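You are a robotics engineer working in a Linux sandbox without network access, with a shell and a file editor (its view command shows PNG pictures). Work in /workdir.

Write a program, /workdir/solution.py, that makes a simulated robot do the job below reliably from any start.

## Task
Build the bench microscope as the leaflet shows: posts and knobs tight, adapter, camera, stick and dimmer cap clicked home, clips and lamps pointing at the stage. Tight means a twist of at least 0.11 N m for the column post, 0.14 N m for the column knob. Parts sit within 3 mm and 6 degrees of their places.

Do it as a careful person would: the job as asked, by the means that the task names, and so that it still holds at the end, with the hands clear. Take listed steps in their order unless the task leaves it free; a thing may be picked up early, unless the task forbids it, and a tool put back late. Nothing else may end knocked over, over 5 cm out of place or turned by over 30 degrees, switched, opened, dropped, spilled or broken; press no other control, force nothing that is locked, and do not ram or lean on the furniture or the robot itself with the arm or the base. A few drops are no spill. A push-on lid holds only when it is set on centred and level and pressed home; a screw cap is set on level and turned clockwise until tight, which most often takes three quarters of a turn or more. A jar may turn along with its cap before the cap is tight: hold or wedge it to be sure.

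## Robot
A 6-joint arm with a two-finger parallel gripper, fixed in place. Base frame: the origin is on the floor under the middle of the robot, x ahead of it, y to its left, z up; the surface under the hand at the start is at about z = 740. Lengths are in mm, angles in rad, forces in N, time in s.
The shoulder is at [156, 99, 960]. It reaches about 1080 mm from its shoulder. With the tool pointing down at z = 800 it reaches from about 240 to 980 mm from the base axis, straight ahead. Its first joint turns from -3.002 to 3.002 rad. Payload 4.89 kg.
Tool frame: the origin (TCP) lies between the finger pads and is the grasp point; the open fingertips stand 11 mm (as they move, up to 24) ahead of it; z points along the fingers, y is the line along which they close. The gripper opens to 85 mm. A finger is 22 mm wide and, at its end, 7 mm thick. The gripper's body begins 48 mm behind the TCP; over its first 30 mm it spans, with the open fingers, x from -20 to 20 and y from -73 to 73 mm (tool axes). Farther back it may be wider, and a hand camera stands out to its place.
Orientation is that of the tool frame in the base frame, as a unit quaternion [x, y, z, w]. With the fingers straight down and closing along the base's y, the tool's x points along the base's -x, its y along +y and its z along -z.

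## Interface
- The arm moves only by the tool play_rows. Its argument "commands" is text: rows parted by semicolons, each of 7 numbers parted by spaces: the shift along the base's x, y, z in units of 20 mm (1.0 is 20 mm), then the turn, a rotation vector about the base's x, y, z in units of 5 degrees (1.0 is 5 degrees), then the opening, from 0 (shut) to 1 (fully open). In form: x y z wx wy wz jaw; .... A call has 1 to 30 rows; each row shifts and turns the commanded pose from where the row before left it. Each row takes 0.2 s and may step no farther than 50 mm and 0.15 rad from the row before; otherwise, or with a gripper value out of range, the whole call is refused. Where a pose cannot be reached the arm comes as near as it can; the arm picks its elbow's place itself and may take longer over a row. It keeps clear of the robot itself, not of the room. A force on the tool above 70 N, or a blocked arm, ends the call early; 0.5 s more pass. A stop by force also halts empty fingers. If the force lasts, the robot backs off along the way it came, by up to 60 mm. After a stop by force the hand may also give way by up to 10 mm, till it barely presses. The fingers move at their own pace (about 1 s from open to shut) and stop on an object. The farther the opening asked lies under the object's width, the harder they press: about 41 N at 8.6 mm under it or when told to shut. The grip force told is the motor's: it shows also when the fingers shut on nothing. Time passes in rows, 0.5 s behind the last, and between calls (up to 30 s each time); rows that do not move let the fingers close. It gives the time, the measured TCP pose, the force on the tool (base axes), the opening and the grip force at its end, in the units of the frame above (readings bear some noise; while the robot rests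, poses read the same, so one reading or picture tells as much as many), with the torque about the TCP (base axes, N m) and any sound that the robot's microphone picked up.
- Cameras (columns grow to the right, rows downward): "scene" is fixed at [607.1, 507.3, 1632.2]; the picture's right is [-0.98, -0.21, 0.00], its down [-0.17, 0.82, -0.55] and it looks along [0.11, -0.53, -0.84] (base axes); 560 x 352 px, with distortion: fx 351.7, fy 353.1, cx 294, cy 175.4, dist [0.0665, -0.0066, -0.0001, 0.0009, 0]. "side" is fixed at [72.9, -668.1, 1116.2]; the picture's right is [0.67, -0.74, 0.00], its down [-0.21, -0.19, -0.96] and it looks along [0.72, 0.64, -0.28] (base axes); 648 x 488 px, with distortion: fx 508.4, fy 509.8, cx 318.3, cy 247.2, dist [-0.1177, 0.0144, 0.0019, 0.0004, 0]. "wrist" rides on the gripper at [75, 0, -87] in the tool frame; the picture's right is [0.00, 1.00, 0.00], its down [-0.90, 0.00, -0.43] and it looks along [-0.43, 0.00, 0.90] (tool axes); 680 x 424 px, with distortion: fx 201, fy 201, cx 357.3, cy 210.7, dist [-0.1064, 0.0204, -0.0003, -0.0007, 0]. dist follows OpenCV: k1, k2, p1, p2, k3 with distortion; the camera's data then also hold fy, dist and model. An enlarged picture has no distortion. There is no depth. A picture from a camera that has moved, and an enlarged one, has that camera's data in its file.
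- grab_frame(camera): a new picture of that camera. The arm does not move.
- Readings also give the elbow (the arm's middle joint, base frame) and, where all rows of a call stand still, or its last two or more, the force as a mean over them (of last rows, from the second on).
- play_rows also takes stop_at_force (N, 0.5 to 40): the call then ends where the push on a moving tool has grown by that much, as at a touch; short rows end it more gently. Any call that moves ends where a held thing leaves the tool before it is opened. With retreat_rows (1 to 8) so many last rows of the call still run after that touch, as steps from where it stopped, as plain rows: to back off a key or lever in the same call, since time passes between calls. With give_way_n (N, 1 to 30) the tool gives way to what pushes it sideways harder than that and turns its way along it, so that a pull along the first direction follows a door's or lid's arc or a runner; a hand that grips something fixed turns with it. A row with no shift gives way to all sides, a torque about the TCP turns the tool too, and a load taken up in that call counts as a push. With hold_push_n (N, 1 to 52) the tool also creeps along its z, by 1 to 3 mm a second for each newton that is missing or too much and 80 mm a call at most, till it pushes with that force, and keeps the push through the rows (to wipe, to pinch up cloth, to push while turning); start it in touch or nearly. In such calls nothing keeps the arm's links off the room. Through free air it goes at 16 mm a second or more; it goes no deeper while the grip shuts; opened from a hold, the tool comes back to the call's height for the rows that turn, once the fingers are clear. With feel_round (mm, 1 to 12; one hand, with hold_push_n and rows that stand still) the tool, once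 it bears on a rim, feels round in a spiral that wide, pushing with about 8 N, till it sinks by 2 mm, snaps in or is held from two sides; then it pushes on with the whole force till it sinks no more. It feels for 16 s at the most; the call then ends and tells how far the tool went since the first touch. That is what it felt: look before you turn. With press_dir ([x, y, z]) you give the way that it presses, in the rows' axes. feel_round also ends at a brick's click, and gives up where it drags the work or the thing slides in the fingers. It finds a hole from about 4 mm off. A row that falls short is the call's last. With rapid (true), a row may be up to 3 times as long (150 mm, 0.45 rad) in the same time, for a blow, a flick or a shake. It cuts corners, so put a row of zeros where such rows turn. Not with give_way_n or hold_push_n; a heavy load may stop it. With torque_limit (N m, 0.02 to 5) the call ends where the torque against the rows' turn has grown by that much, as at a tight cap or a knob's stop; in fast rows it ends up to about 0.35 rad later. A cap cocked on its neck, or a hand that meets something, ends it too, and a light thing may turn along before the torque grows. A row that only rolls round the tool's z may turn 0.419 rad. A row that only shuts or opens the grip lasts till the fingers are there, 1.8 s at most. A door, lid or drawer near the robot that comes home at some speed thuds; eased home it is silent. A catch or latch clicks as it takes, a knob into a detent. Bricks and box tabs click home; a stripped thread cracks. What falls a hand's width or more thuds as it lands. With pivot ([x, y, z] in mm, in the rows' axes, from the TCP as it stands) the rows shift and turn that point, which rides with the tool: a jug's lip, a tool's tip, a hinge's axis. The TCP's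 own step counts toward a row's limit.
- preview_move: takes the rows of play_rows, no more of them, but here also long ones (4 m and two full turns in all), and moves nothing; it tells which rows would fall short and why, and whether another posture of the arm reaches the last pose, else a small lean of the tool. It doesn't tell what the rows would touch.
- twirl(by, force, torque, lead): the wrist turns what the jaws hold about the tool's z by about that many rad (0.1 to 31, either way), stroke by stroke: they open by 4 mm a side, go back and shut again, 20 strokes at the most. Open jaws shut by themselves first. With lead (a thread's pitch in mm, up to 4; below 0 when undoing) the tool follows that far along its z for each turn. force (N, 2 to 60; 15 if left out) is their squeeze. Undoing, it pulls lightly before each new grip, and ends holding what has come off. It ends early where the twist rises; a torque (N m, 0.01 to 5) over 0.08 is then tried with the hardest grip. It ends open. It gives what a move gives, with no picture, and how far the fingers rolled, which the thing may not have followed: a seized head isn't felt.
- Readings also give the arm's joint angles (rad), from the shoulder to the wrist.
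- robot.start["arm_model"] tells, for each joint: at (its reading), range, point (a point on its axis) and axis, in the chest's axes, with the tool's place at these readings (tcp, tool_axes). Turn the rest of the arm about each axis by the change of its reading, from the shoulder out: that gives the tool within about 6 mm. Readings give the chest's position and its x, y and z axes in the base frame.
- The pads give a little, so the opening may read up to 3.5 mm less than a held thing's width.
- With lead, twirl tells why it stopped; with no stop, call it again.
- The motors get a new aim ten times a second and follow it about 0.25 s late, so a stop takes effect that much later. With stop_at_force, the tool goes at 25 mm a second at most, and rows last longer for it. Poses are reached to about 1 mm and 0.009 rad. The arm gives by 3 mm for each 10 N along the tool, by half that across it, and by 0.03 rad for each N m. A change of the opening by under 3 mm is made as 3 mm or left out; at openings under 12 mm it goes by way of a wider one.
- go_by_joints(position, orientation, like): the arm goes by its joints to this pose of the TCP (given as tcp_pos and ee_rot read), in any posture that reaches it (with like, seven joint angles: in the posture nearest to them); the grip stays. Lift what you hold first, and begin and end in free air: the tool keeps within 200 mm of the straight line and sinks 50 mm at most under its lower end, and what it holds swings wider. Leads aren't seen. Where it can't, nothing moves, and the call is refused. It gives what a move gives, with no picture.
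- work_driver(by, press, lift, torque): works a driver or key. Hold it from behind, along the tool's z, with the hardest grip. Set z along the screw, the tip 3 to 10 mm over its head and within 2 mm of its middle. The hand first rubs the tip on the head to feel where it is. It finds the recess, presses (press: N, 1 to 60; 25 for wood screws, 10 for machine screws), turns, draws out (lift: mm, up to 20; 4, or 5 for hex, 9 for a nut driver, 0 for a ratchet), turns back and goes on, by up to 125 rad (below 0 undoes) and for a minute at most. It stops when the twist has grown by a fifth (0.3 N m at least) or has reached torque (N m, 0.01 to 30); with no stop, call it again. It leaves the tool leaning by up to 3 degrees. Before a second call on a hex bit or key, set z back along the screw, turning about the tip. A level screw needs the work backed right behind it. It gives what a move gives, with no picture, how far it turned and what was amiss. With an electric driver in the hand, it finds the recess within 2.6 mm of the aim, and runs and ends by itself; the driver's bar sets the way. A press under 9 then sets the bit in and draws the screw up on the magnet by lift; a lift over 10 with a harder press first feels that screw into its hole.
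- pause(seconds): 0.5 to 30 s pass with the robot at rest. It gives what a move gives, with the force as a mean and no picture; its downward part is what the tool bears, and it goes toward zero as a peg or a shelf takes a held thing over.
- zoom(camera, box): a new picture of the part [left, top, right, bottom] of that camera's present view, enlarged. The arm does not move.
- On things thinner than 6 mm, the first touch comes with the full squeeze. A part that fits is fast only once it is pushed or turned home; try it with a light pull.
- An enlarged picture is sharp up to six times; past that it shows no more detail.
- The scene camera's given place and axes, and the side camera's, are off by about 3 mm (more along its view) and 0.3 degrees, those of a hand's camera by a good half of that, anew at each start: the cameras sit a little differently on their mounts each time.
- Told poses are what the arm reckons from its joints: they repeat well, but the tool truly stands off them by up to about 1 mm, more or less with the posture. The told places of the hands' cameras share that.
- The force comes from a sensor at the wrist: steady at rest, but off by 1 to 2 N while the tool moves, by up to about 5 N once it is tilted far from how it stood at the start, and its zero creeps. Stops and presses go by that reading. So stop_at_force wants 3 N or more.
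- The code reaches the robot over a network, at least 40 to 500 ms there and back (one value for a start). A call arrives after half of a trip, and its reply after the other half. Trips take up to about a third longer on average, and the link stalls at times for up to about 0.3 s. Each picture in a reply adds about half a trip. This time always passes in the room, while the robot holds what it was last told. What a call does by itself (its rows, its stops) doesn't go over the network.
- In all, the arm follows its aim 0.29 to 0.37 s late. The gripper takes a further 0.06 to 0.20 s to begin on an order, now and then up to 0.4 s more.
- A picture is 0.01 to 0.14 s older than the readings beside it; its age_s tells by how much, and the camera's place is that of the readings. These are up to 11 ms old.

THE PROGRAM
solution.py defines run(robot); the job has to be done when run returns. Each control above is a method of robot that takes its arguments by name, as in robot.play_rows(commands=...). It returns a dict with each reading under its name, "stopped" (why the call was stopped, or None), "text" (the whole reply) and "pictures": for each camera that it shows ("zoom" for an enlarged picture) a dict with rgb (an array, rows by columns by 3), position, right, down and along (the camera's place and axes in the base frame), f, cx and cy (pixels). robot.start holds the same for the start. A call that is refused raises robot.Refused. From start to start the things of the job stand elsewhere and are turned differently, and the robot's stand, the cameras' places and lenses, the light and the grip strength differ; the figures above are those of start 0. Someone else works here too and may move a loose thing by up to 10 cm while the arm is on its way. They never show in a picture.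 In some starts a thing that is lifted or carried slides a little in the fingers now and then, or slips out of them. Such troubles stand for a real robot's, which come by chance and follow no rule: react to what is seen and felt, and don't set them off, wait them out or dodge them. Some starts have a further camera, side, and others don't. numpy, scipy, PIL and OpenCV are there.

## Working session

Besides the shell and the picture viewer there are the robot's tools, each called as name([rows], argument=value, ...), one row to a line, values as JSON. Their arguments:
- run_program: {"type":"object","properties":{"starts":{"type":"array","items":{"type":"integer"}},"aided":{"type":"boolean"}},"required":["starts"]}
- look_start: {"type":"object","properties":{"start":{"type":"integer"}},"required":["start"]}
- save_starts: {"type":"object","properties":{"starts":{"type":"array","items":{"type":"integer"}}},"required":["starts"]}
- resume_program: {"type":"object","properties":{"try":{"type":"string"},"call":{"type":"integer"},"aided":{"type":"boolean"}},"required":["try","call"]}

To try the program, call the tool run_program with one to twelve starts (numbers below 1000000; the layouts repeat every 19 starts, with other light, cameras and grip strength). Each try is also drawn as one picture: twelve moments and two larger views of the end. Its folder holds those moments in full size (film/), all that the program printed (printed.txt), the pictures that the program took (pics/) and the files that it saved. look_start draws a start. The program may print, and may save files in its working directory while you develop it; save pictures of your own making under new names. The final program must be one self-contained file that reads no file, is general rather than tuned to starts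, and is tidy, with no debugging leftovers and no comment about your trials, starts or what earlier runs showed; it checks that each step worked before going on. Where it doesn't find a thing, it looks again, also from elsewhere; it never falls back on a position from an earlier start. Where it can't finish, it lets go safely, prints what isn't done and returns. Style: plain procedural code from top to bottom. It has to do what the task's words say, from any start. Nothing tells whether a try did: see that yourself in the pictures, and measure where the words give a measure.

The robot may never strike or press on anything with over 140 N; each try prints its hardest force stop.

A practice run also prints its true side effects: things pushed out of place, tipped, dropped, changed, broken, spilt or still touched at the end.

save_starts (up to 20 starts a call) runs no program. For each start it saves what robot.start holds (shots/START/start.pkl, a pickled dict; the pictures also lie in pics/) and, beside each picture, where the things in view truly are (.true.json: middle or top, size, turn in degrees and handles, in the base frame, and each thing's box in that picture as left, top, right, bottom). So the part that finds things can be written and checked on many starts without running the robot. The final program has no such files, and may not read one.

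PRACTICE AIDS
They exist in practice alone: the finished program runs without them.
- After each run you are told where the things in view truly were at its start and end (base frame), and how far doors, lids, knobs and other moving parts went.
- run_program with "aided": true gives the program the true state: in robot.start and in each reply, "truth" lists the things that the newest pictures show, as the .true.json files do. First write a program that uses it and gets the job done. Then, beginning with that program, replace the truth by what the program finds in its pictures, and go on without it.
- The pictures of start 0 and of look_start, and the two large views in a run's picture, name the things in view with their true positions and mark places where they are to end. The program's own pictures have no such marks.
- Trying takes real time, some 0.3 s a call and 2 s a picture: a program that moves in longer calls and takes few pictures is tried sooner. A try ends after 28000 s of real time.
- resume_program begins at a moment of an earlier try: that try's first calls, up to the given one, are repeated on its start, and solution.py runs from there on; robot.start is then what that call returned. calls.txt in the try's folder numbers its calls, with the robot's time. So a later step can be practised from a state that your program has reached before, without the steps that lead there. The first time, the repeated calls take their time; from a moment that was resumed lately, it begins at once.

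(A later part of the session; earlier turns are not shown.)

```bash
cd /workdir/dev; cat 60_grasp.py
```

```text
# ---------------------------------------------------------------- planning grasps

FAIR_GRASP = 14


def holds_of(kind):
    """Each way in which the hand can stand to one of the part's grips; lean 0 is from straight above."""
    holds = []
    for number, grip in enumerate(kind.grips):
        for side, closing in enumerate(grip.axes):
            for lean in np.arange(0, 360, 7.5 if kind.radius < 30 and kind.period else 15):
                along = turn(closing, lean) @ (X if closing[2] else -Z)
                holds.append(Record(grip=grip, lean=lean, key=(number, lean, side if kind.period else 0),
                                    pose=pose(grip.touch.mean(0), np.stack([np.cross(closing, along), closing, along], 1))))
    return holds


def pad_gap(x, z):
    """How far points are outside the outline of a finger whose tip is at z = 0."""
    return np.maximum(np.maximum(np.abs(x) - 11, z), 0.7 * (np.abs(x) - 8 + z))


def pinches(kind, hold):
    """Offsets of the hand within a hold at which the pads bear on the part, and how poor each grip is."""
    if hold.key not in kind.pinches:
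        back, width = inverse(hold.pose), hold.grip.width
        touch, body = apply(back, hold.grip.touch[::1 + 2 * (len(hold.grip.touch) > 300)]), apply(back, kind.points)
        reach, first, last = touch[:, 0].max() + 9, touch[:, 2].min(), touch[:, 2].max()
        xs = np.arange(-9, 10) * max(1.25, reach / 9)
        zs = np.arange(first + 3, min(last + 14, first + 60), max(1.25, (last - first) / 30))
        x, z = (values.reshape(-1, 1) for values in np.meshgrid(xs, zs))
        depth = -pad_gap(touch[:, 0] - x, touch[:, 2] - z)
        bears = (depth > 1) & (z - touch[:, 2] < 36)
        share = bears / np.maximum(bears.sum(1, keepdims=True), 1)
        centre = share @ touch
        extent = np.sqrt(np.maximum(share @ np.sum(touch ** 2, 1) - np.sum(centre ** 2, 1), 0))
        proud = body[np.abs(body[:, 1]) > width / 2 + 0.7]
        proud = spread(proud, min(len(proud), 400))
        gap = np.min(pad_gap(proud[:, 0] - x, proud[:, 2] - z), axis=1, initial=20)
        to_palm = np.min(np.where(np.abs(body[::6, 0] - x) < 22, body[::6, 2] - z + fingertip(width) + 47, 99), axis=1)
        cost = (6 / (extent + 1) + 9 / (np.maximum(depth.max(1), 0) + 1) + 2 / np.maximum(gap, 1) + hold.grip.risk
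                + np.linalg.norm(apply(back, kind.weight) - centre, axis=1) / 50
                + np.abs(centre[:, 0] - x[:, 0]) / 12 + np.maximum(z[:, 0] - centre[:, 2] - 15, 0) / 6)
        good = (bears.sum(1) >= 4) & (gap > 1) & (to_palm > 6)
        kind.pinches[hold.key] = np.hstack([x, 0 * x, z - fingertip(width)])[good], cost[good]
    return kind.pinches[hold.key]


def awkwardness(job, tools, lift=70):
    """What it costs to have the tool at these poses; infinite where it leans too far or cannot reach them from a height."""
    tilt, slant = angle_between(tools[..., :3, 2], -Z), np.degrees(np.arcsin(np.abs(tools[..., 2, 1]).clip(0, 1)))
    cost = np.full(tilt.shape, np.inf)
    likely = (tilt < 62) & (slant < 33) & (tools[..., 2, :3] @ vec(96, 0, -83) > 0)
    if likely.any():
        joints, reached = joints_for(job.arm, tools[likely])
        reached &= joints_for(job.arm, shifted(tools[likely], lift * Z))[1]
        cost[likely] = np.where(reached, (tilt[likely] / 45) ** 2 + (slant[likely] / 18) ** 2 + 0.12 * np.abs(joints[:, 5]), np.inf)
    failures = sum((np.linalg.norm(tools[..., :3, 3] - failed[:3, 3], axis=-1) < 35)
                   & (np.sum(tools[..., :3, :3] * failed[:3, :3], (-1, -2)) > 2.85) for failed in job.failures)
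    blocked = sum((np.linalg.norm(tools[..., :3, 3] - apply(failed, 20 * Z), axis=-1) < 12)
                  & (np.abs(tools[..., :3, 1] @ failed[:3, 1]) > 0.9) for failed in job.failures)
    return cost + 3.0 * failures ** 2 + 1.5 * blocked ** 2


def blindness(job, kind, hold):
    """What it costs that a held part would hide its own foot from the wrist camera."""
    foot = spread(kind.points[kind.points[:, 2] < 2 * kind.middle[2] * 0.35], 40)
    eye = apply(hold.pose, job.mount[:3, 3] - 15 * Z)
    return 2.5 * max(1 - np.mean(~hidden(kind.solids, foot, eye)) / 0.25, 0)


def fit_hand(job, layers, kind, place, grasp, width, twirls=False):
    """The cost and the opening at which the hand can come down round a part, or leave it without catching it; else None."""
    tools, above, fits = place @ grasp @ pose(rotation=turn(Z, np.arange(0, 360, 30 if twirls else 360))), apply(inverse(place), 1e6 * Z), []
    if not joints_for(job.arm, tools[0])[1] or headroom(job, layers, link_points(job, tools[0]))[-1] < 0:
        return None
    for gap, penalty in ((5, 0), (3, 0.7), (9, 0.5), (18, 1))[:1 if twirls else 4]:
        opening = min(round(width + 2 * gap), 85)
        cost = crowding(job, layers, apply(tools, np.vstack([hand_points(opening), hand_points(round(width))]))).max()
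        if cost < np.inf and not hidden(kind.solids, apply(grasp, hand_points(opening)), above, 1).any():
            grazes = hidden(kind.solids, apply(grasp, hand_points(opening)), above, min(gap - 1, 4)).any()
            fits.append((cost + penalty + 3 * grazes, opening))
            if not grazes:
                break
    return min(fits, default=None)


def swivel_angles(job, tool, yaw):
    """Steps by which the hand turns through an angle about the vertical, the way round that the wrist allows."""
    if abs(joints_for(job.arm, tool)[0][5] - math.radians(yaw)) > job.arm.ranges[5, 1]:
        yaw -= math.copysign(360, yaw)
    return np.linspace(0, yaw, math.ceil(abs(yaw) / 6) + 1)


def swivel_cost(job, layers, place, target, grasp, width):
    """What it costs to turn a part where it stands; infinite if the hand would brush something on the way."""
    angles = swivel_angles(job, place @ grasp, wrapped(heading(target[:3, 0]) - heading(place[:3, 0])))
    return crowding(job, layers, apply(place @ pose(rotation=turn(Z, angles)) @ grasp, hand_points(round(width)))).max()


def crowding_table(job, layers, kind, places, costs, grasps, width, spent):
    """What it costs, at each of a part's places, to have the hand at each of some grasps that differ by shifts.

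    spent is what each grasp has cost so far; places that cannot compete are left at infinity.
    """
    table, hand = np.full((len(places), len(grasps)), np.inf), hand_points(round(width + 6), True)
    for k in np.argsort(costs)[:70]:
        if costs[k] + spent.min() >= np.min(table + spent) + 1:
            break
        points, origins = hand @ (places[k] @ grasps[0])[:3, :3].T, apply(places[k], grasps[:, :3, 3])
        lowest = points[np.argsort(points[:, 2])[:12]]
        live = np.flatnonzero(np.isfinite(spent) & (headroom(job, layers, origins[:, None] + lowest)[:, 0] > 0.8))
        live = live[np.argsort(spent[live])[:150]]
        if len(live) and headroom(job, layers, link_points(job, places[k] @ grasps[live[0]]))[-1] > 0:
            table[k, live] = costs[k] + crowding(job, layers, origins[live, None] + points)
    return table


def plan_move(job, thing, places, targets, step=None, in_place=False):
    """The best grasp with which to take a part from one of some places to one of some targets, or None."""
    kind, layers = thing.kind, room(job, thing)
    holds = [hold for hold in holds_of(kind) if hold.lean == 0 or not in_place]
    frames, costs = np.array([hold.pose for hold in holds]), np.full((2, 1, len(holds)), np.inf).tolist()
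    usable, lifts = np.arange(len(holds)), (70, 70 + (step.mouth if step else 0))
    for end in sorted((0, 1), key=lambda end: len((places, targets)[end].poses)):
        choice, costs[end] = (places, targets)[end], np.full((len((places, targets)[end].poses), len(holds)), np.inf)
        costs[end][:, usable] = choice.costs[:, None] + awkwardness(job, choice.poses[:, None] @ frames[usable], lifts[end])
        usable = np.flatnonzero(np.isfinite(costs[end]).any(0))
    screws = bool(step and step.twist)
    costs[0] += [3 * (screws and hold.lean != 0) for hold in holds]
    if step and step.swivels:
        costs[0][:, usable] += [blindness(job, kind, holds[k]) for k in usable]
    bounds, best, tried = costs[0].min(0) + costs[1].min(0), None, set()
    for k in np.argsort(bounds):
        hold, limit = holds[k], best.cost if best else np.inf
        if bounds[k] + 2 >= limit or len(tried) > (60 if best else 400):
            break
        offsets, pinching = pinches(kind, hold)
        grasps, twirls = hold.pose @ pose(offsets), screws and hold.lean == 0
        spent, tables = np.where(twirls & (np.abs(offsets[:, 0]) > 0.1), np.inf, pinching), []
        for choice, cost in zip((places, targets), costs):
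            if np.any(spent + (bounds[k] if not tables else cost[:, k].min()) < limit):
                tried.add(k)
                tables.append(crowding_table(job, layers, kind, choice.poses, cost[:, k], grasps, hold.grip.width, spent))
                spent = spent + tables[-1].min(0)
        for _ in range(12 * (len(tables) == 2)):
            totals = pinching + tables[0].min(0) + tables[1].min(0)
            i = np.argmin(totals)
            if totals[i] >= limit:
                break
            a, b = tables[0][:, i].argmin(), tables[1][:, i].argmin()
            taking = fit_hand(job, layers, kind, places.poses[a], grasps[i], hold.grip.width)
            leaving = taking and fit_hand(job, layers, kind, targets.poses[b], grasps[i], hold.grip.width, twirls)
            turning = in_place and swivel_cost(job, layers, places.poses[a], targets.poses[b], grasps[i], hold.grip.width)
            if not leaving or turning == np.inf:
                tables[bool(taking)][b if taking else a, i] = np.inf
                continue
            total = pinching[i] + costs[0][a, k] + costs[1][b, k] + taking[0] + leaving[0] + turning
            if total < limit:
                best = Record(cost=total, place=places.poses[a], target=targets.poses[b], grasp=grasps[i], hold=hold,
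                              opening=taking[1], release=leaving[1], onward=50)
            break
    return best


def plan_detour(job, step, thing):
    """A move to a free spot, if possible to one from which the part is easy to take into its place; or None."""
    here, spots, plans = choice_of(levelled(thing.kind, thing.pose)), waiting_poses(job, thing), []
    for _ in range(8):
        onward = plan_move(job, thing, spots, goal_poses(job, step), step)
        if onward is None:
            break
        plan = plan_move(job, thing, here, spun(thing.kind, choice_of(onward.place)))
        if plan:
            plan.onward = onward.cost
            plans.append(plan)
            if plan.cost < max(FAIR_GRASP, onward.cost):
                break
        alike = (spots.poses[:, :3, 2] @ onward.place[:3, 2] > 0.9) & (spots.poses[:, 2, :3] @ onward.place[2, :3] > 0.9)
        spots.costs = np.where(alike, np.inf, spots.costs)
    if plans:
        return min(plans, key=lambda plan: plan.cost + plan.onward)
    return (plan_move(job, thing, here, spun(thing.kind, waiting_poses(job, thing, 2)))
            or plan_move(job, thing, here, spun(thing.kind, waiting_poses(job, thing, 2, [-thing.pose[2, :3]]))))


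def levelled(kind, place):
    """A part's pose; a round one is turned about its axis until its y is level."""
    axis = place[:3, 2]
    if kind.period:
        return place
    level = unit(np.cross(axis, Z)) if abs(axis[2]) < 0.995 else unit(np.cross(axis, X))
    return pose(place[:3, 3], np.stack([np.cross(level, axis), level, axis], 1))


def choice_of(poses, costs=0.0):
    """Poses to choose from, each at a cost."""
    poses = np.reshape(poses, (-1, 4, 4))
    return Record(poses=poses, costs=np.zeros(len(poses)) + costs)


def spun(kind, choice):
    """A choice of poses, widened by every turn of a round part about its axis."""
    spins = pose(rotation=turn(Z, np.arange(0, 360, 360 if kind.period else 15)))
    return choice_of(choice.poses[:, None] @ spins, np.repeat(choice.costs, len(spins)))


def goal_poses(job, step):
    """The poses at which a part may go into its place; one that swivels can be turned later."""
    kind = step.kind
    yaws = np.arange(0, 360, 15 if step.swivels else kind.period or 15)
    poses = goal_of(job, step) @ pose(rotation=turn(Z, yaws))
    if kind.reversible:
        poses, yaws = np.vstack([poses, poses @ pose(2 * kind.middle, turn(X, 180))]), np.tile(yaws, 2)
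    return choice_of(poses, 3.0 * step.swivels * (yaws > 0))


def waiting_poses(job, thing, count=7, downs=None):
    """Poses on free spots at which a part can wait to be taken anew: on a side, on a broad foot or with given directions down."""
    kind = thing.kind
    stands = np.ptp(kind.corners[kind.corners[:, 2] < 0.1, :2], axis=0).min() > 0.32 * kind.weight[2]
    downs = downs or [down for down in kind.rests if abs(down[2]) < 0.5][:2] + [-Z] * int(stands)
    rotations = np.array([levelled(kind, pose(rotation=rotation))[:3, :3] for down in downs for rotation in resting(kind, down, 20)])
    places = -(rotations @ kind.middle) * (1, 1, 0) - np.outer((kind.corners @ rotations[:, 2].T).min(0), Z)
    spots = free_spots(job, room(job, thing), count, kind.radius)
    return choice_of(pose(spots[:, None, :3] + places, rotations), (spots[:, 3:] + angle_between(rotations[:, :, 2], Z) / 60).ravel())
```

```bash
cd /workdir/dev; cat 70_work.py
```

```text
# ---------------------------------------------------------------- the leaflet

def leaflet(kinds):
    """The steps in order. Each part goes at a place on another, which it first meets at the height of the mouth."""
    steps = []

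    def add(name, on, at, mouth, yaw=0, twist=0, clicks=False, swivels=False, sag=0):
        steps.append(Record(kind=kinds[name], on=kinds[on], at=at, mouth=mouth, yaw=yaw, twist=twist, clicks=clicks,
                            swivels=swivels, sag=sag, part=None, fast=False, done=False))

    add('dimmer cap', 'base', SHAFT, 10, clicks=True)
    add('stage plate', 'base', STAGE, 2)
    for at in CLIP_HOLES:
        add('stage clip', 'base', at - 10 * Z, 10, heading(STAGE - at), swivels=True)
    for at in STUDS:
        add('column post', 'base', at, 12, twist=0.16)
    for at in STUDS:
        add('spacer tube', 'base', at, 93)
    for at in LAMP_HOLES:
        add('side lamp', 'base', at - 11 * Z, 11, heading(STAGE - at), swivels=True)
    add('lens arm', 'base', sum(STUDS) / 2 + 74 * Z, 19, sag=4)
    for at in STUDS:
        add('column knob', 'base', at + 94 * Z, 11, twist=0.2)
    add('ring light', 'lens arm', ARM_RING, 20)
    add('zoom lens', 'ring light', -13 * Z, 45)
    add('adapter', 'zoom lens', 77 * Z, 10, clicks=True)
    add('camera', 'adapter', 14.6 * Z, 7, clicks=True)
    add('monitor', 'lens arm', ARM_SLOT, 14)
    add('stick', 'camera', 35.2 * Z, 6.5, clicks=True)
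    return steps


def support_of(job, step):
    return next(thing for thing in job.things if thing.kind is step.on)


def goal_of(job, step):
    support = support_of(job, step)
    bearing = heading((support if support.kind.period else job.base).pose[:3, 0])
    return pose(apply(support.pose, step.at), turn(Z, bearing + step.yaw))


def misfit(job, step, place):
    """How far a pose is from the step's goal: sideways (beyond the support's play) and upward in mm, in tilt and in turn."""
    off = inverse(goal_of(job, step)) @ place
    if step.kind.reversible and off[2, 2] < 0:
        off = off @ pose(2 * step.kind.middle, turn(X, 180))
    yaw = wrapped(heading(off[:3, 0]), step.kind.period) if step.kind.period else 0
    aside = max(np.linalg.norm(off[:2, 3]) - 2 * (step.on is not job.base.kind), 0)
    return aside, off[2, 3], angle_between(off[:3, 2], Z), yaw


def engaged(job, step, place):
    """Whether a part at this pose has entered its place."""
    aside, up, tilt, yaw = misfit(job, step, place)
    return aside < 3 and -3 < up < max(step.mouth - 2, 1.5) and tilt < 9 + step.sag and (step.swivels or abs(yaw) < 9)


def at_home(job, step, place, slack):
    """Whether a part at this pose is in its place, within a share of what is allowed."""
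    aside, up, tilt, yaw = misfit(job, step, place)
    if step.twist or step.clicks:
        return step.fast and aside < 6 and abs(up) < 4.5 and tilt < 20
    return math.hypot(aside, up) < 3 * slack and abs(yaw) < 6 * slack and tilt < 4.5 + step.sag


# ---------------------------------------------------------------- handling parts

ATTEMPTS = 20


def pick(job, thing, plan):
    """Takes hold of a part, after a last look that it is still there."""
    hover(job, plan.place @ plan.grasp)
    view = picture_of(job, middle_of(thing), 1.2 * thing.kind.radius)
    seen = refine(job, thing.kind, plan.place, [view], others_than(job, thing), (2, 1.5, 1, 0.7), vec(0.8, 0.8, 0.2, 0.5, 0.5, 1))
    if seen.shown > 0.3 and seen.quality < 0.5 * thing.belief:
        job.stale = True
        raise Mishap(f'the {thing.kind.name} is no longer where it was')
    tool = seen.pose @ plan.grasp
    job.failures.append(tool)
    set_jaw(job, plan.opening)
    if not come_down(job, tool, 8) or lower(job, tool, (0, 2)) > 2:
        job.stale = True
        raise Mishap(f'something is in the way of the fingers at the {thing.kind.name}')
    error = apply(inverse(job.tool), tool[:3, 3]) * (1, 0, 1)
    set_jaw(job, 0)
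    if not max(0.3, plan.hold.grip.width - 4) < job.width < plan.hold.grip.width + 2:
        job.stale = True
        set_jaw(job, plan.opening)
        raise Mishap(f'the fingers did not close on the {thing.kind.name}')
    job.failures.pop()
    job.things.remove(thing)
    job.held, thing.grip, thing.pinch = thing, shifted(inverse(plan.grasp), error), plan.hold.grip
    thing.downs, thing.slid = [-job.tool[2, :3]], False


def between_pads(job, places):
    """Whether the pads would still bear on the held part if it were at these poses."""
    pinch = job.held.pinch
    touch = apply(inverse(job.tool) @ places, spread(pinch.touch if abs(job.width - pinch.width) < 4 else job.held.kind.points, 100))
    return pad_gap(touch[..., 0], touch[..., 2] - fingertip(job.width)).min(-1) < 0.5


def check_grip(job):
    """Looks how the part sits in the fingers, as it may have slid or swung; tells whether it has."""
    thing, axes = job.held, job.tool[:3, :3]
    kind, place, sway = thing.kind, job.tool @ thing.grip, job.step.swivels * vec(0, 0.4, 0, 1.2, 0.5, 1.2)
    view = picture_of(job, apply(place, kind.middle), kind.radius + 12)
    fit = refine(job, kind, place, [view], [], (1.5, 1.2, 0.8, 0.6), vec(0.4, 0.2, 0.4, 0.3, 1, 0.3) + sway, axes)
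    slides = np.vstack([np.outer(np.arange(-6, 40, 1.5), unit(down * (1, 0, 1))) for down in thing.downs + [-axes[2]]])
    swings = pose(12 * Z, turn(Y, np.arange(-30, 31, 2.5))) @ pose(-12 * Z)
    about = pose(thing.pinch.touch.mean(0))
    rolls = about @ pose(rotation=turn(thing.pinch.rolls, np.arange(-15, 16, 3) if job.step.swivels else [0])) @ inverse(about)
    trials = (job.tool @ swings[:, None, None] @ pose(slides)[:, None] @ thing.grip @ rolls).reshape(-1, 4, 4)
    trials = trials[between_pads(job, trials)]
    prepare(view, [])
    trials = distinct(kind, trials[np.argsort(-rate(job, kind, trials, [view], 1.2))[:60]], 2.5, 4)
    fits = [refine(job, kind, trial, [view], [], (2, 1.2, 0.8, 0.6), vec(1, 0.3, 1.5, 0.4, 3, 0.4) + sway, axes) for trial in trials]
    slipped = max(fits, key=lambda other: other.quality * min(other.shown / 0.3, 1) * between_pads(job, other.pose), default=fit)
    has_slipped = slipped.quality > 1.15 * fit.quality + 0.04 and between_pads(job, slipped.pose)
    thing.grip, thing.slid = inverse(job.tool) @ (slipped if has_slipped else fit).pose, thing.slid or has_slipped
    return thing.slid


def choose_place(job, plan, targets):
    """After a slip: points the plan at a target that the part can reach as it now sits; tells whether there is one."""
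    thing, layers = job.held, room(job)
    totals = targets.costs + awkwardness(job, targets.poses @ inverse(thing.grip))
    for t in np.argsort(totals)[:min(np.isfinite(totals).sum(), 60)]:
        leaving = fit_hand(job, layers, thing.kind, targets.poses[t], inverse(thing.grip), job.width + 1)
        if leaving:
            plan.target, plan.release = targets.poses[t], leaving[1]
            return True
    return False


def carry(job, plan, targets, height):
    """Lifts the held part and brings it to a height over its target, watching how it sits."""
    for _ in range(4):
        rise(job)
        if check_grip(job):
            if not choose_place(job, plan, choice_of([plan.target, *targets.poses], np.r_[-1, targets.costs])):
                raise Mishap(f'the {job.held.kind.name} has slid too far in the fingers')
            job.held.slid = False
        hover(job, plan.target @ inverse(job.held.grip))
        free = come_down(job, plan.target @ inverse(job.held.grip), height)
        if not check_grip(job) and free:
            return
    job.failures.append(job.tool)
    job.stale = True
    raise Mishap(f'the {job.held.kind.name} cannot be brought to its place')


def sighted(job, step, target):
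    """The target, corrected by a look at what the part goes on, taken as the arm now stands."""
    support, held = support_of(job, step), Record(kind=job.held.kind, pose=job.tool @ job.held.grip)
    view = picture_of(job, apply(support.pose, step.at) + min(step.mouth, 20) * Z, 70 if support.kind.radius > 60 else 35)
    seen = refine(job, support.kind, support.pose, [view], others_than(job, support) + [held], (2, 1.5, 1, 0.7),
                  vec(0.8, 0.8, 0.15, 0.05, 0.05, 0.1))
    if seen.edges < 0.25 and seen.shown > 0.15 and len(job.failures) < 2:
        job.failures.append(job.tool)
        job.stale = True
        raise Mishap(f'the {support.kind.name} is no longer where it was')
    return seen.pose @ inverse(support.pose) @ target if seen.edges > 0.3 else target


def push(job, tool, force):
    """Presses down with a force and eases off again; returns how far the hand then is over a pose."""
    free = job.force[2]
    play(job, [job.aim] * 4, hold_push_n=force, press_dir=[0, 0, -1])
    left = job.tool[2, 3] - tool[2, 3]
    for _ in range(3):
        if job.force[2] > free + 3.5:
            play(job, [shifted(job.aim, 0.38 * (job.force[2] - free) * Z)])
            job.aim = job.tool
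    return left


def peck(job, tool, rim, entered):
    """Lifts the held part off the rim and sets it down again at places round about, until it goes in deep enough."""
    near, far = turn(Z, [0, 180, 60, 240, 120, 300]) @ (1.4 * X), turn(Z, np.arange(15, 1815, 150)) @ (2.7 * X)
    for aside in [*near, *far]:
        job.aim, over = job.tool, shifted(tool, aside + (rim + 2.5) * Z)
        down = line(over, shifted(tool, aside + min(entered - 1, rim - 4) * Z), 0.9)
        play(job, [shifted(job.aim, (over - job.aim)[2, 3] * Z), over, over, *down], stop_at_force=7)
        if job.tool[2, 3] - tool[2, 3] < min(entered + 1, rim - 1.5):
            return True
    return False


def sink(job, step, tool):
    """Lets the held part down into its place, with a push where it stops short; tells whether it is safe to let go."""
    enough = 4.5 if step.twist else -3 if step.clicks else 1.2
    entered = max(step.mouth - 5, 0.68 * step.mouth)
    job.clicked = False
    left = lower(job, tool, (max(step.mouth - 5, 4), 1.2), (4, 3), (-1, 1))
    if left > enough:
        left = push(job, tool, 9)
    if entered < left < step.mouth + 4 and peck(job, tool, left, entered):
        left = lower(job, tool, (4, 2), (-1, 1))
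    for force in (20, 28) if step.clicks else (18,):
        if enough < left < entered + 1 and not job.clicked:
            left = push(job, tool, force)
    step.fast = step.clicks and job.clicked
    safe = entered if step.clicks else max((0.55 if step.twist else 0.45) * step.mouth, 1.4)
    return step.fast or -4 < left < safe and np.linalg.norm(job.tool[:2, 3] - tool[:2, 3]) < 4.5


def screw_home(job, step):
    """Turns the held part until it is tight; tells whether it is."""
    for _ in range(3):
        reply = job.robot.twirl(by=30, torque=step.twist, lead=1)
        note(job, reply)
        job.aim, job.jaw = job.tool, job.width
        if reply['stopped']:
            return 'torque asked for' in reply['text']
    return False


def press_home(job, step, thing):
    """Presses on a push-fit part that is in its place with the shut fingertips, until it clicks."""
    top = vec(*middle_of(thing)[:2], apply(thing.pose, thing.kind.corners)[:, 2].max())
    tools = pose(top + fingertip(0) * Z, turn(Z, np.arange(-90, 91, 30)) @ DOWN)
    tool = tools[np.argmin(awkwardness(job, tools) + crowding(job, room(job, thing), apply(tools, hand_points(0))))]
    hover(job, tool, 0)
    set_jaw(job, 0)
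    if not come_down(job, tool, 5) or abs(lower(job, tool, (-4, 1.2))) > 3:
        raise Mishap(f'the fingertips do not find the top of the {thing.kind.name}')
    job.clicked = False
    for force in (32, 42, 52):
        if not job.clicked:
            push(job, tool, force)
    step.fast = job.clicked or job.tool[2, 3] - tool[2, 3] + misfit(job, step, thing.pose)[1] < 1
    rise(job)


def release(job, place, opening):
    """Opens the fingers, notes where the part was left and draws back."""
    thing, job.held = job.held, None
    thing.pose = place
    job.things.append(thing)
    if job.jaw < opening:
        set_jaw(job, opening)
    go(job, line(job.aim, shifted(job.aim, 12 * Z), 6))
    rise(job)


def finish(job, step, plan):
    """Lets go of a part that has entered its place; one that screws on is first made tight, if it is held from above."""
    place, grip = job.tool @ job.held.grip, job.held.grip
    if step.twist and angle_between(grip[:3, 2], -Z) < 3 and np.linalg.norm(grip[:2, 3]) < 1.5:
        step.fast = screw_home(job, step)
    release(job, pose(plan.target[:3, 3], place[:3, :3]), plan.release)


def install(job, step, plan):
    """Sets the held part, which hovers over its place, into it; where it does not enter, looks at it anew."""
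    for _ in range(3):
        tool = sighted(job, step, plan.target) @ inverse(job.held.grip)
        steer(job, tool, step.mouth + 10, step.mouth + 3)
        if sink(job, step, tool):
            return finish(job, step, plan)
        carry(job, plan, goal_poses(job, step), step.mouth + 18)
    job.failures.append(tool)
    raise Mishap(f'the {step.kind.name} does not go in')


def set_down(job, plan):
    lower(job, plan.target @ inverse(job.held.grip), (6, 4.5), (-4, 1.2))
    release(job, job.tool @ job.held.grip, plan.release)


def move(job, step, thing):
    """Takes a loose part into its place or, if no one grasp does that well, to where it is better to take."""
    targets = goal_poses(job, step)
    plan = direct = plan_move(job, thing, choice_of(levelled(thing.kind, thing.pose)), targets, step)
    if direct is None or direct.cost > FAIR_GRASP + 2:
        detour = plan_detour(job, step, thing)
        if direct is None or detour and max(detour.cost, detour.onward) < direct.cost - 2:
            plan, targets = detour, spun(thing.kind, waiting_poses(job, thing, 2))
    if plan is None:
        job.failures.append(thing.pose)
        job.mirages += [thing] * int(thing.belief < 0.45)
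        job.stale = True
        raise Mishap(f'there is no room to take the {thing.kind.name}')
    pick(job, thing, plan)
    carry(job, plan, targets, step.mouth * (plan is direct) + 18)
    install(job, step, plan) if plan is direct else set_down(job, plan)


def adjust(job, step, thing):
    """Takes a part that has entered its place from above, sets it straight, turns it right and brings it home."""
    place, waist = levelled(thing.kind, thing.pose), step.mouth / 2 * Z
    yaw, straighten = -misfit(job, step, place)[3] * step.swivels, rotation_onto(place[:3, 2], Z)
    target = nudged(place, 0, turn(Z, yaw) @ straighten, waist)
    target[2, 3] = goal_of(job, step)[2, 3]
    plan = plan_move(job, thing, choice_of(place), choice_of(target), step, in_place=True)
    if plan is None:
        raise Mishap(f'there is no room to take the {thing.kind.name} from above')
    pick(job, thing, plan)
    start, pivot = job.aim, pose(apply(job.aim @ thing.grip, waist))
    go(job, pivot @ line(np.eye(4), pose(0.5 * Z, straighten), 1, 0.04) @ inverse(pivot) @ start)
    path = pivot @ pose(rotation=turn(Z, swivel_angles(job, start, yaw))) @ inverse(pivot) @ job.aim
    if yaw and play(job, path, torque_limit=0.3):
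        job.failures.append(start)
        go(job, path[:np.argmax(np.sum(path[:, :3, :3] * job.tool[:3, :3], (1, 2))) + 1][::-1])
    sink(job, step, target @ inverse(thing.grip))
    finish(job, step, plan)


def let_go(job):
    """After a mishap: sets down what is still held and gets clear."""
    try:
        if job.held:
            rise(job)
            check_grip(job)
            plan = Record(release=min(job.width + 10, 85))
            if not choose_place(job, plan, spun(job.held.kind, waiting_poses(job, job.held, 2))):
                place = job.tool @ job.held.grip
                lowest = apply(place, job.held.kind.corners)[:, 2].min()
                plan.target = shifted(place, free_spots(job, room(job), 1, job.held.kind.radius)[0, :3] - (*apply(place, job.held.kind.weight)[:2], lowest))
            hover(job, plan.target @ inverse(job.held.grip))
            come_down(job, plan.target @ inverse(job.held.grip), 18)
            set_down(job, plan)
    except Mishap:
        if job.held:
            job.held, job.stale = None, True
            lower(job, shifted(job.aim, -300 * Z), (0, 3))
            set_jaw(job, min(job.width + 10, 85))
    play(job, line(job.aim, raised(job, job.aim, job.aim[2, 3] + max(lift_needed(job, job.aim, round(job.jaw)), 5)), 10))


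def complete(job, step):
    """Works at a step until the part is seen to be home; tells whether it is."""
    just_seen = [job.base, *[other.part for other in job.steps if other.done][-1:]]
    job.step, job.failures, step.done, thing, slack, pressed = step, [], False, None, 0.65, False
    for _ in range(ATTEMPTS):
        try:
            if support_of(job, step) not in just_seen:
                just_seen.append(support_of(job, step))
                inspect(job, just_seen[-1], 2)
            thing = locate(job, step, thing)
            if thing is None:
                return False
            if at_home(job, step, thing.pose, slack):
                step.part, step.done = thing, True
                return True
            step.fast = False
            if not engaged(job, step, thing.pose) or step.mouth < 5 or pressed:
                move(job, step, thing)
                pressed = False
            elif step.clicks:
                press_home(job, step, thing)
                pressed = True
            else:
                slack = 0.9
                adjust(job, step, thing)
        except Mishap as trouble:
            print(f'{step.kind.name}: {trouble}; trying again')
            just_seen = [job.base]
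            let_go(job)
    return False


def begin(robot):
    start, kinds = robot.start, catalogue()
    job = Record(robot=robot, arm=read_arm(start), lens=start['pictures']['wrist'], kinds=kinds, steps=leaflet(kinds), step=None,
                 random=np.random.default_rng(0), mount_error=np.eye(4), table=TABLE_GUESS, slabs=[], things=[], views=[],
                 mirages=[], failures=[], holders=None, held=None, jaw=85, clicked=False, stale=False, room=None,
                 map_middle=vec(650, 0), floor=np.full((2 * MAP_HALF).astype(int), TABLE_GUESS + 130, np.float32))
    note(job, start)
    job.aim, job.mount = job.tool, inverse(job.tool) @ camera_pose(job.lens)
    return job


def run(robot):
    job = begin(robot)
    try:
        learn_bench(job)
        take_stock(job)
        # The monitor stands loosely in its slot, so it is looked at again when the stick has been pressed in.
        for step in job.steps + [job.steps[-2]]:
            if not complete(job, step) and step.kind.name not in ('stage clip', 'side lamp', 'dimmer cap', 'monitor'):
                break
    except (Mishap, robot.Refused) as trouble:
        print(f'Stopped: {trouble}')
    let_go(job)
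    missing = [step.kind.name for step in job.steps if not step.done]
    print('Not done: ' + ', '.join(missing) if missing else 'The microscope is built.')
```

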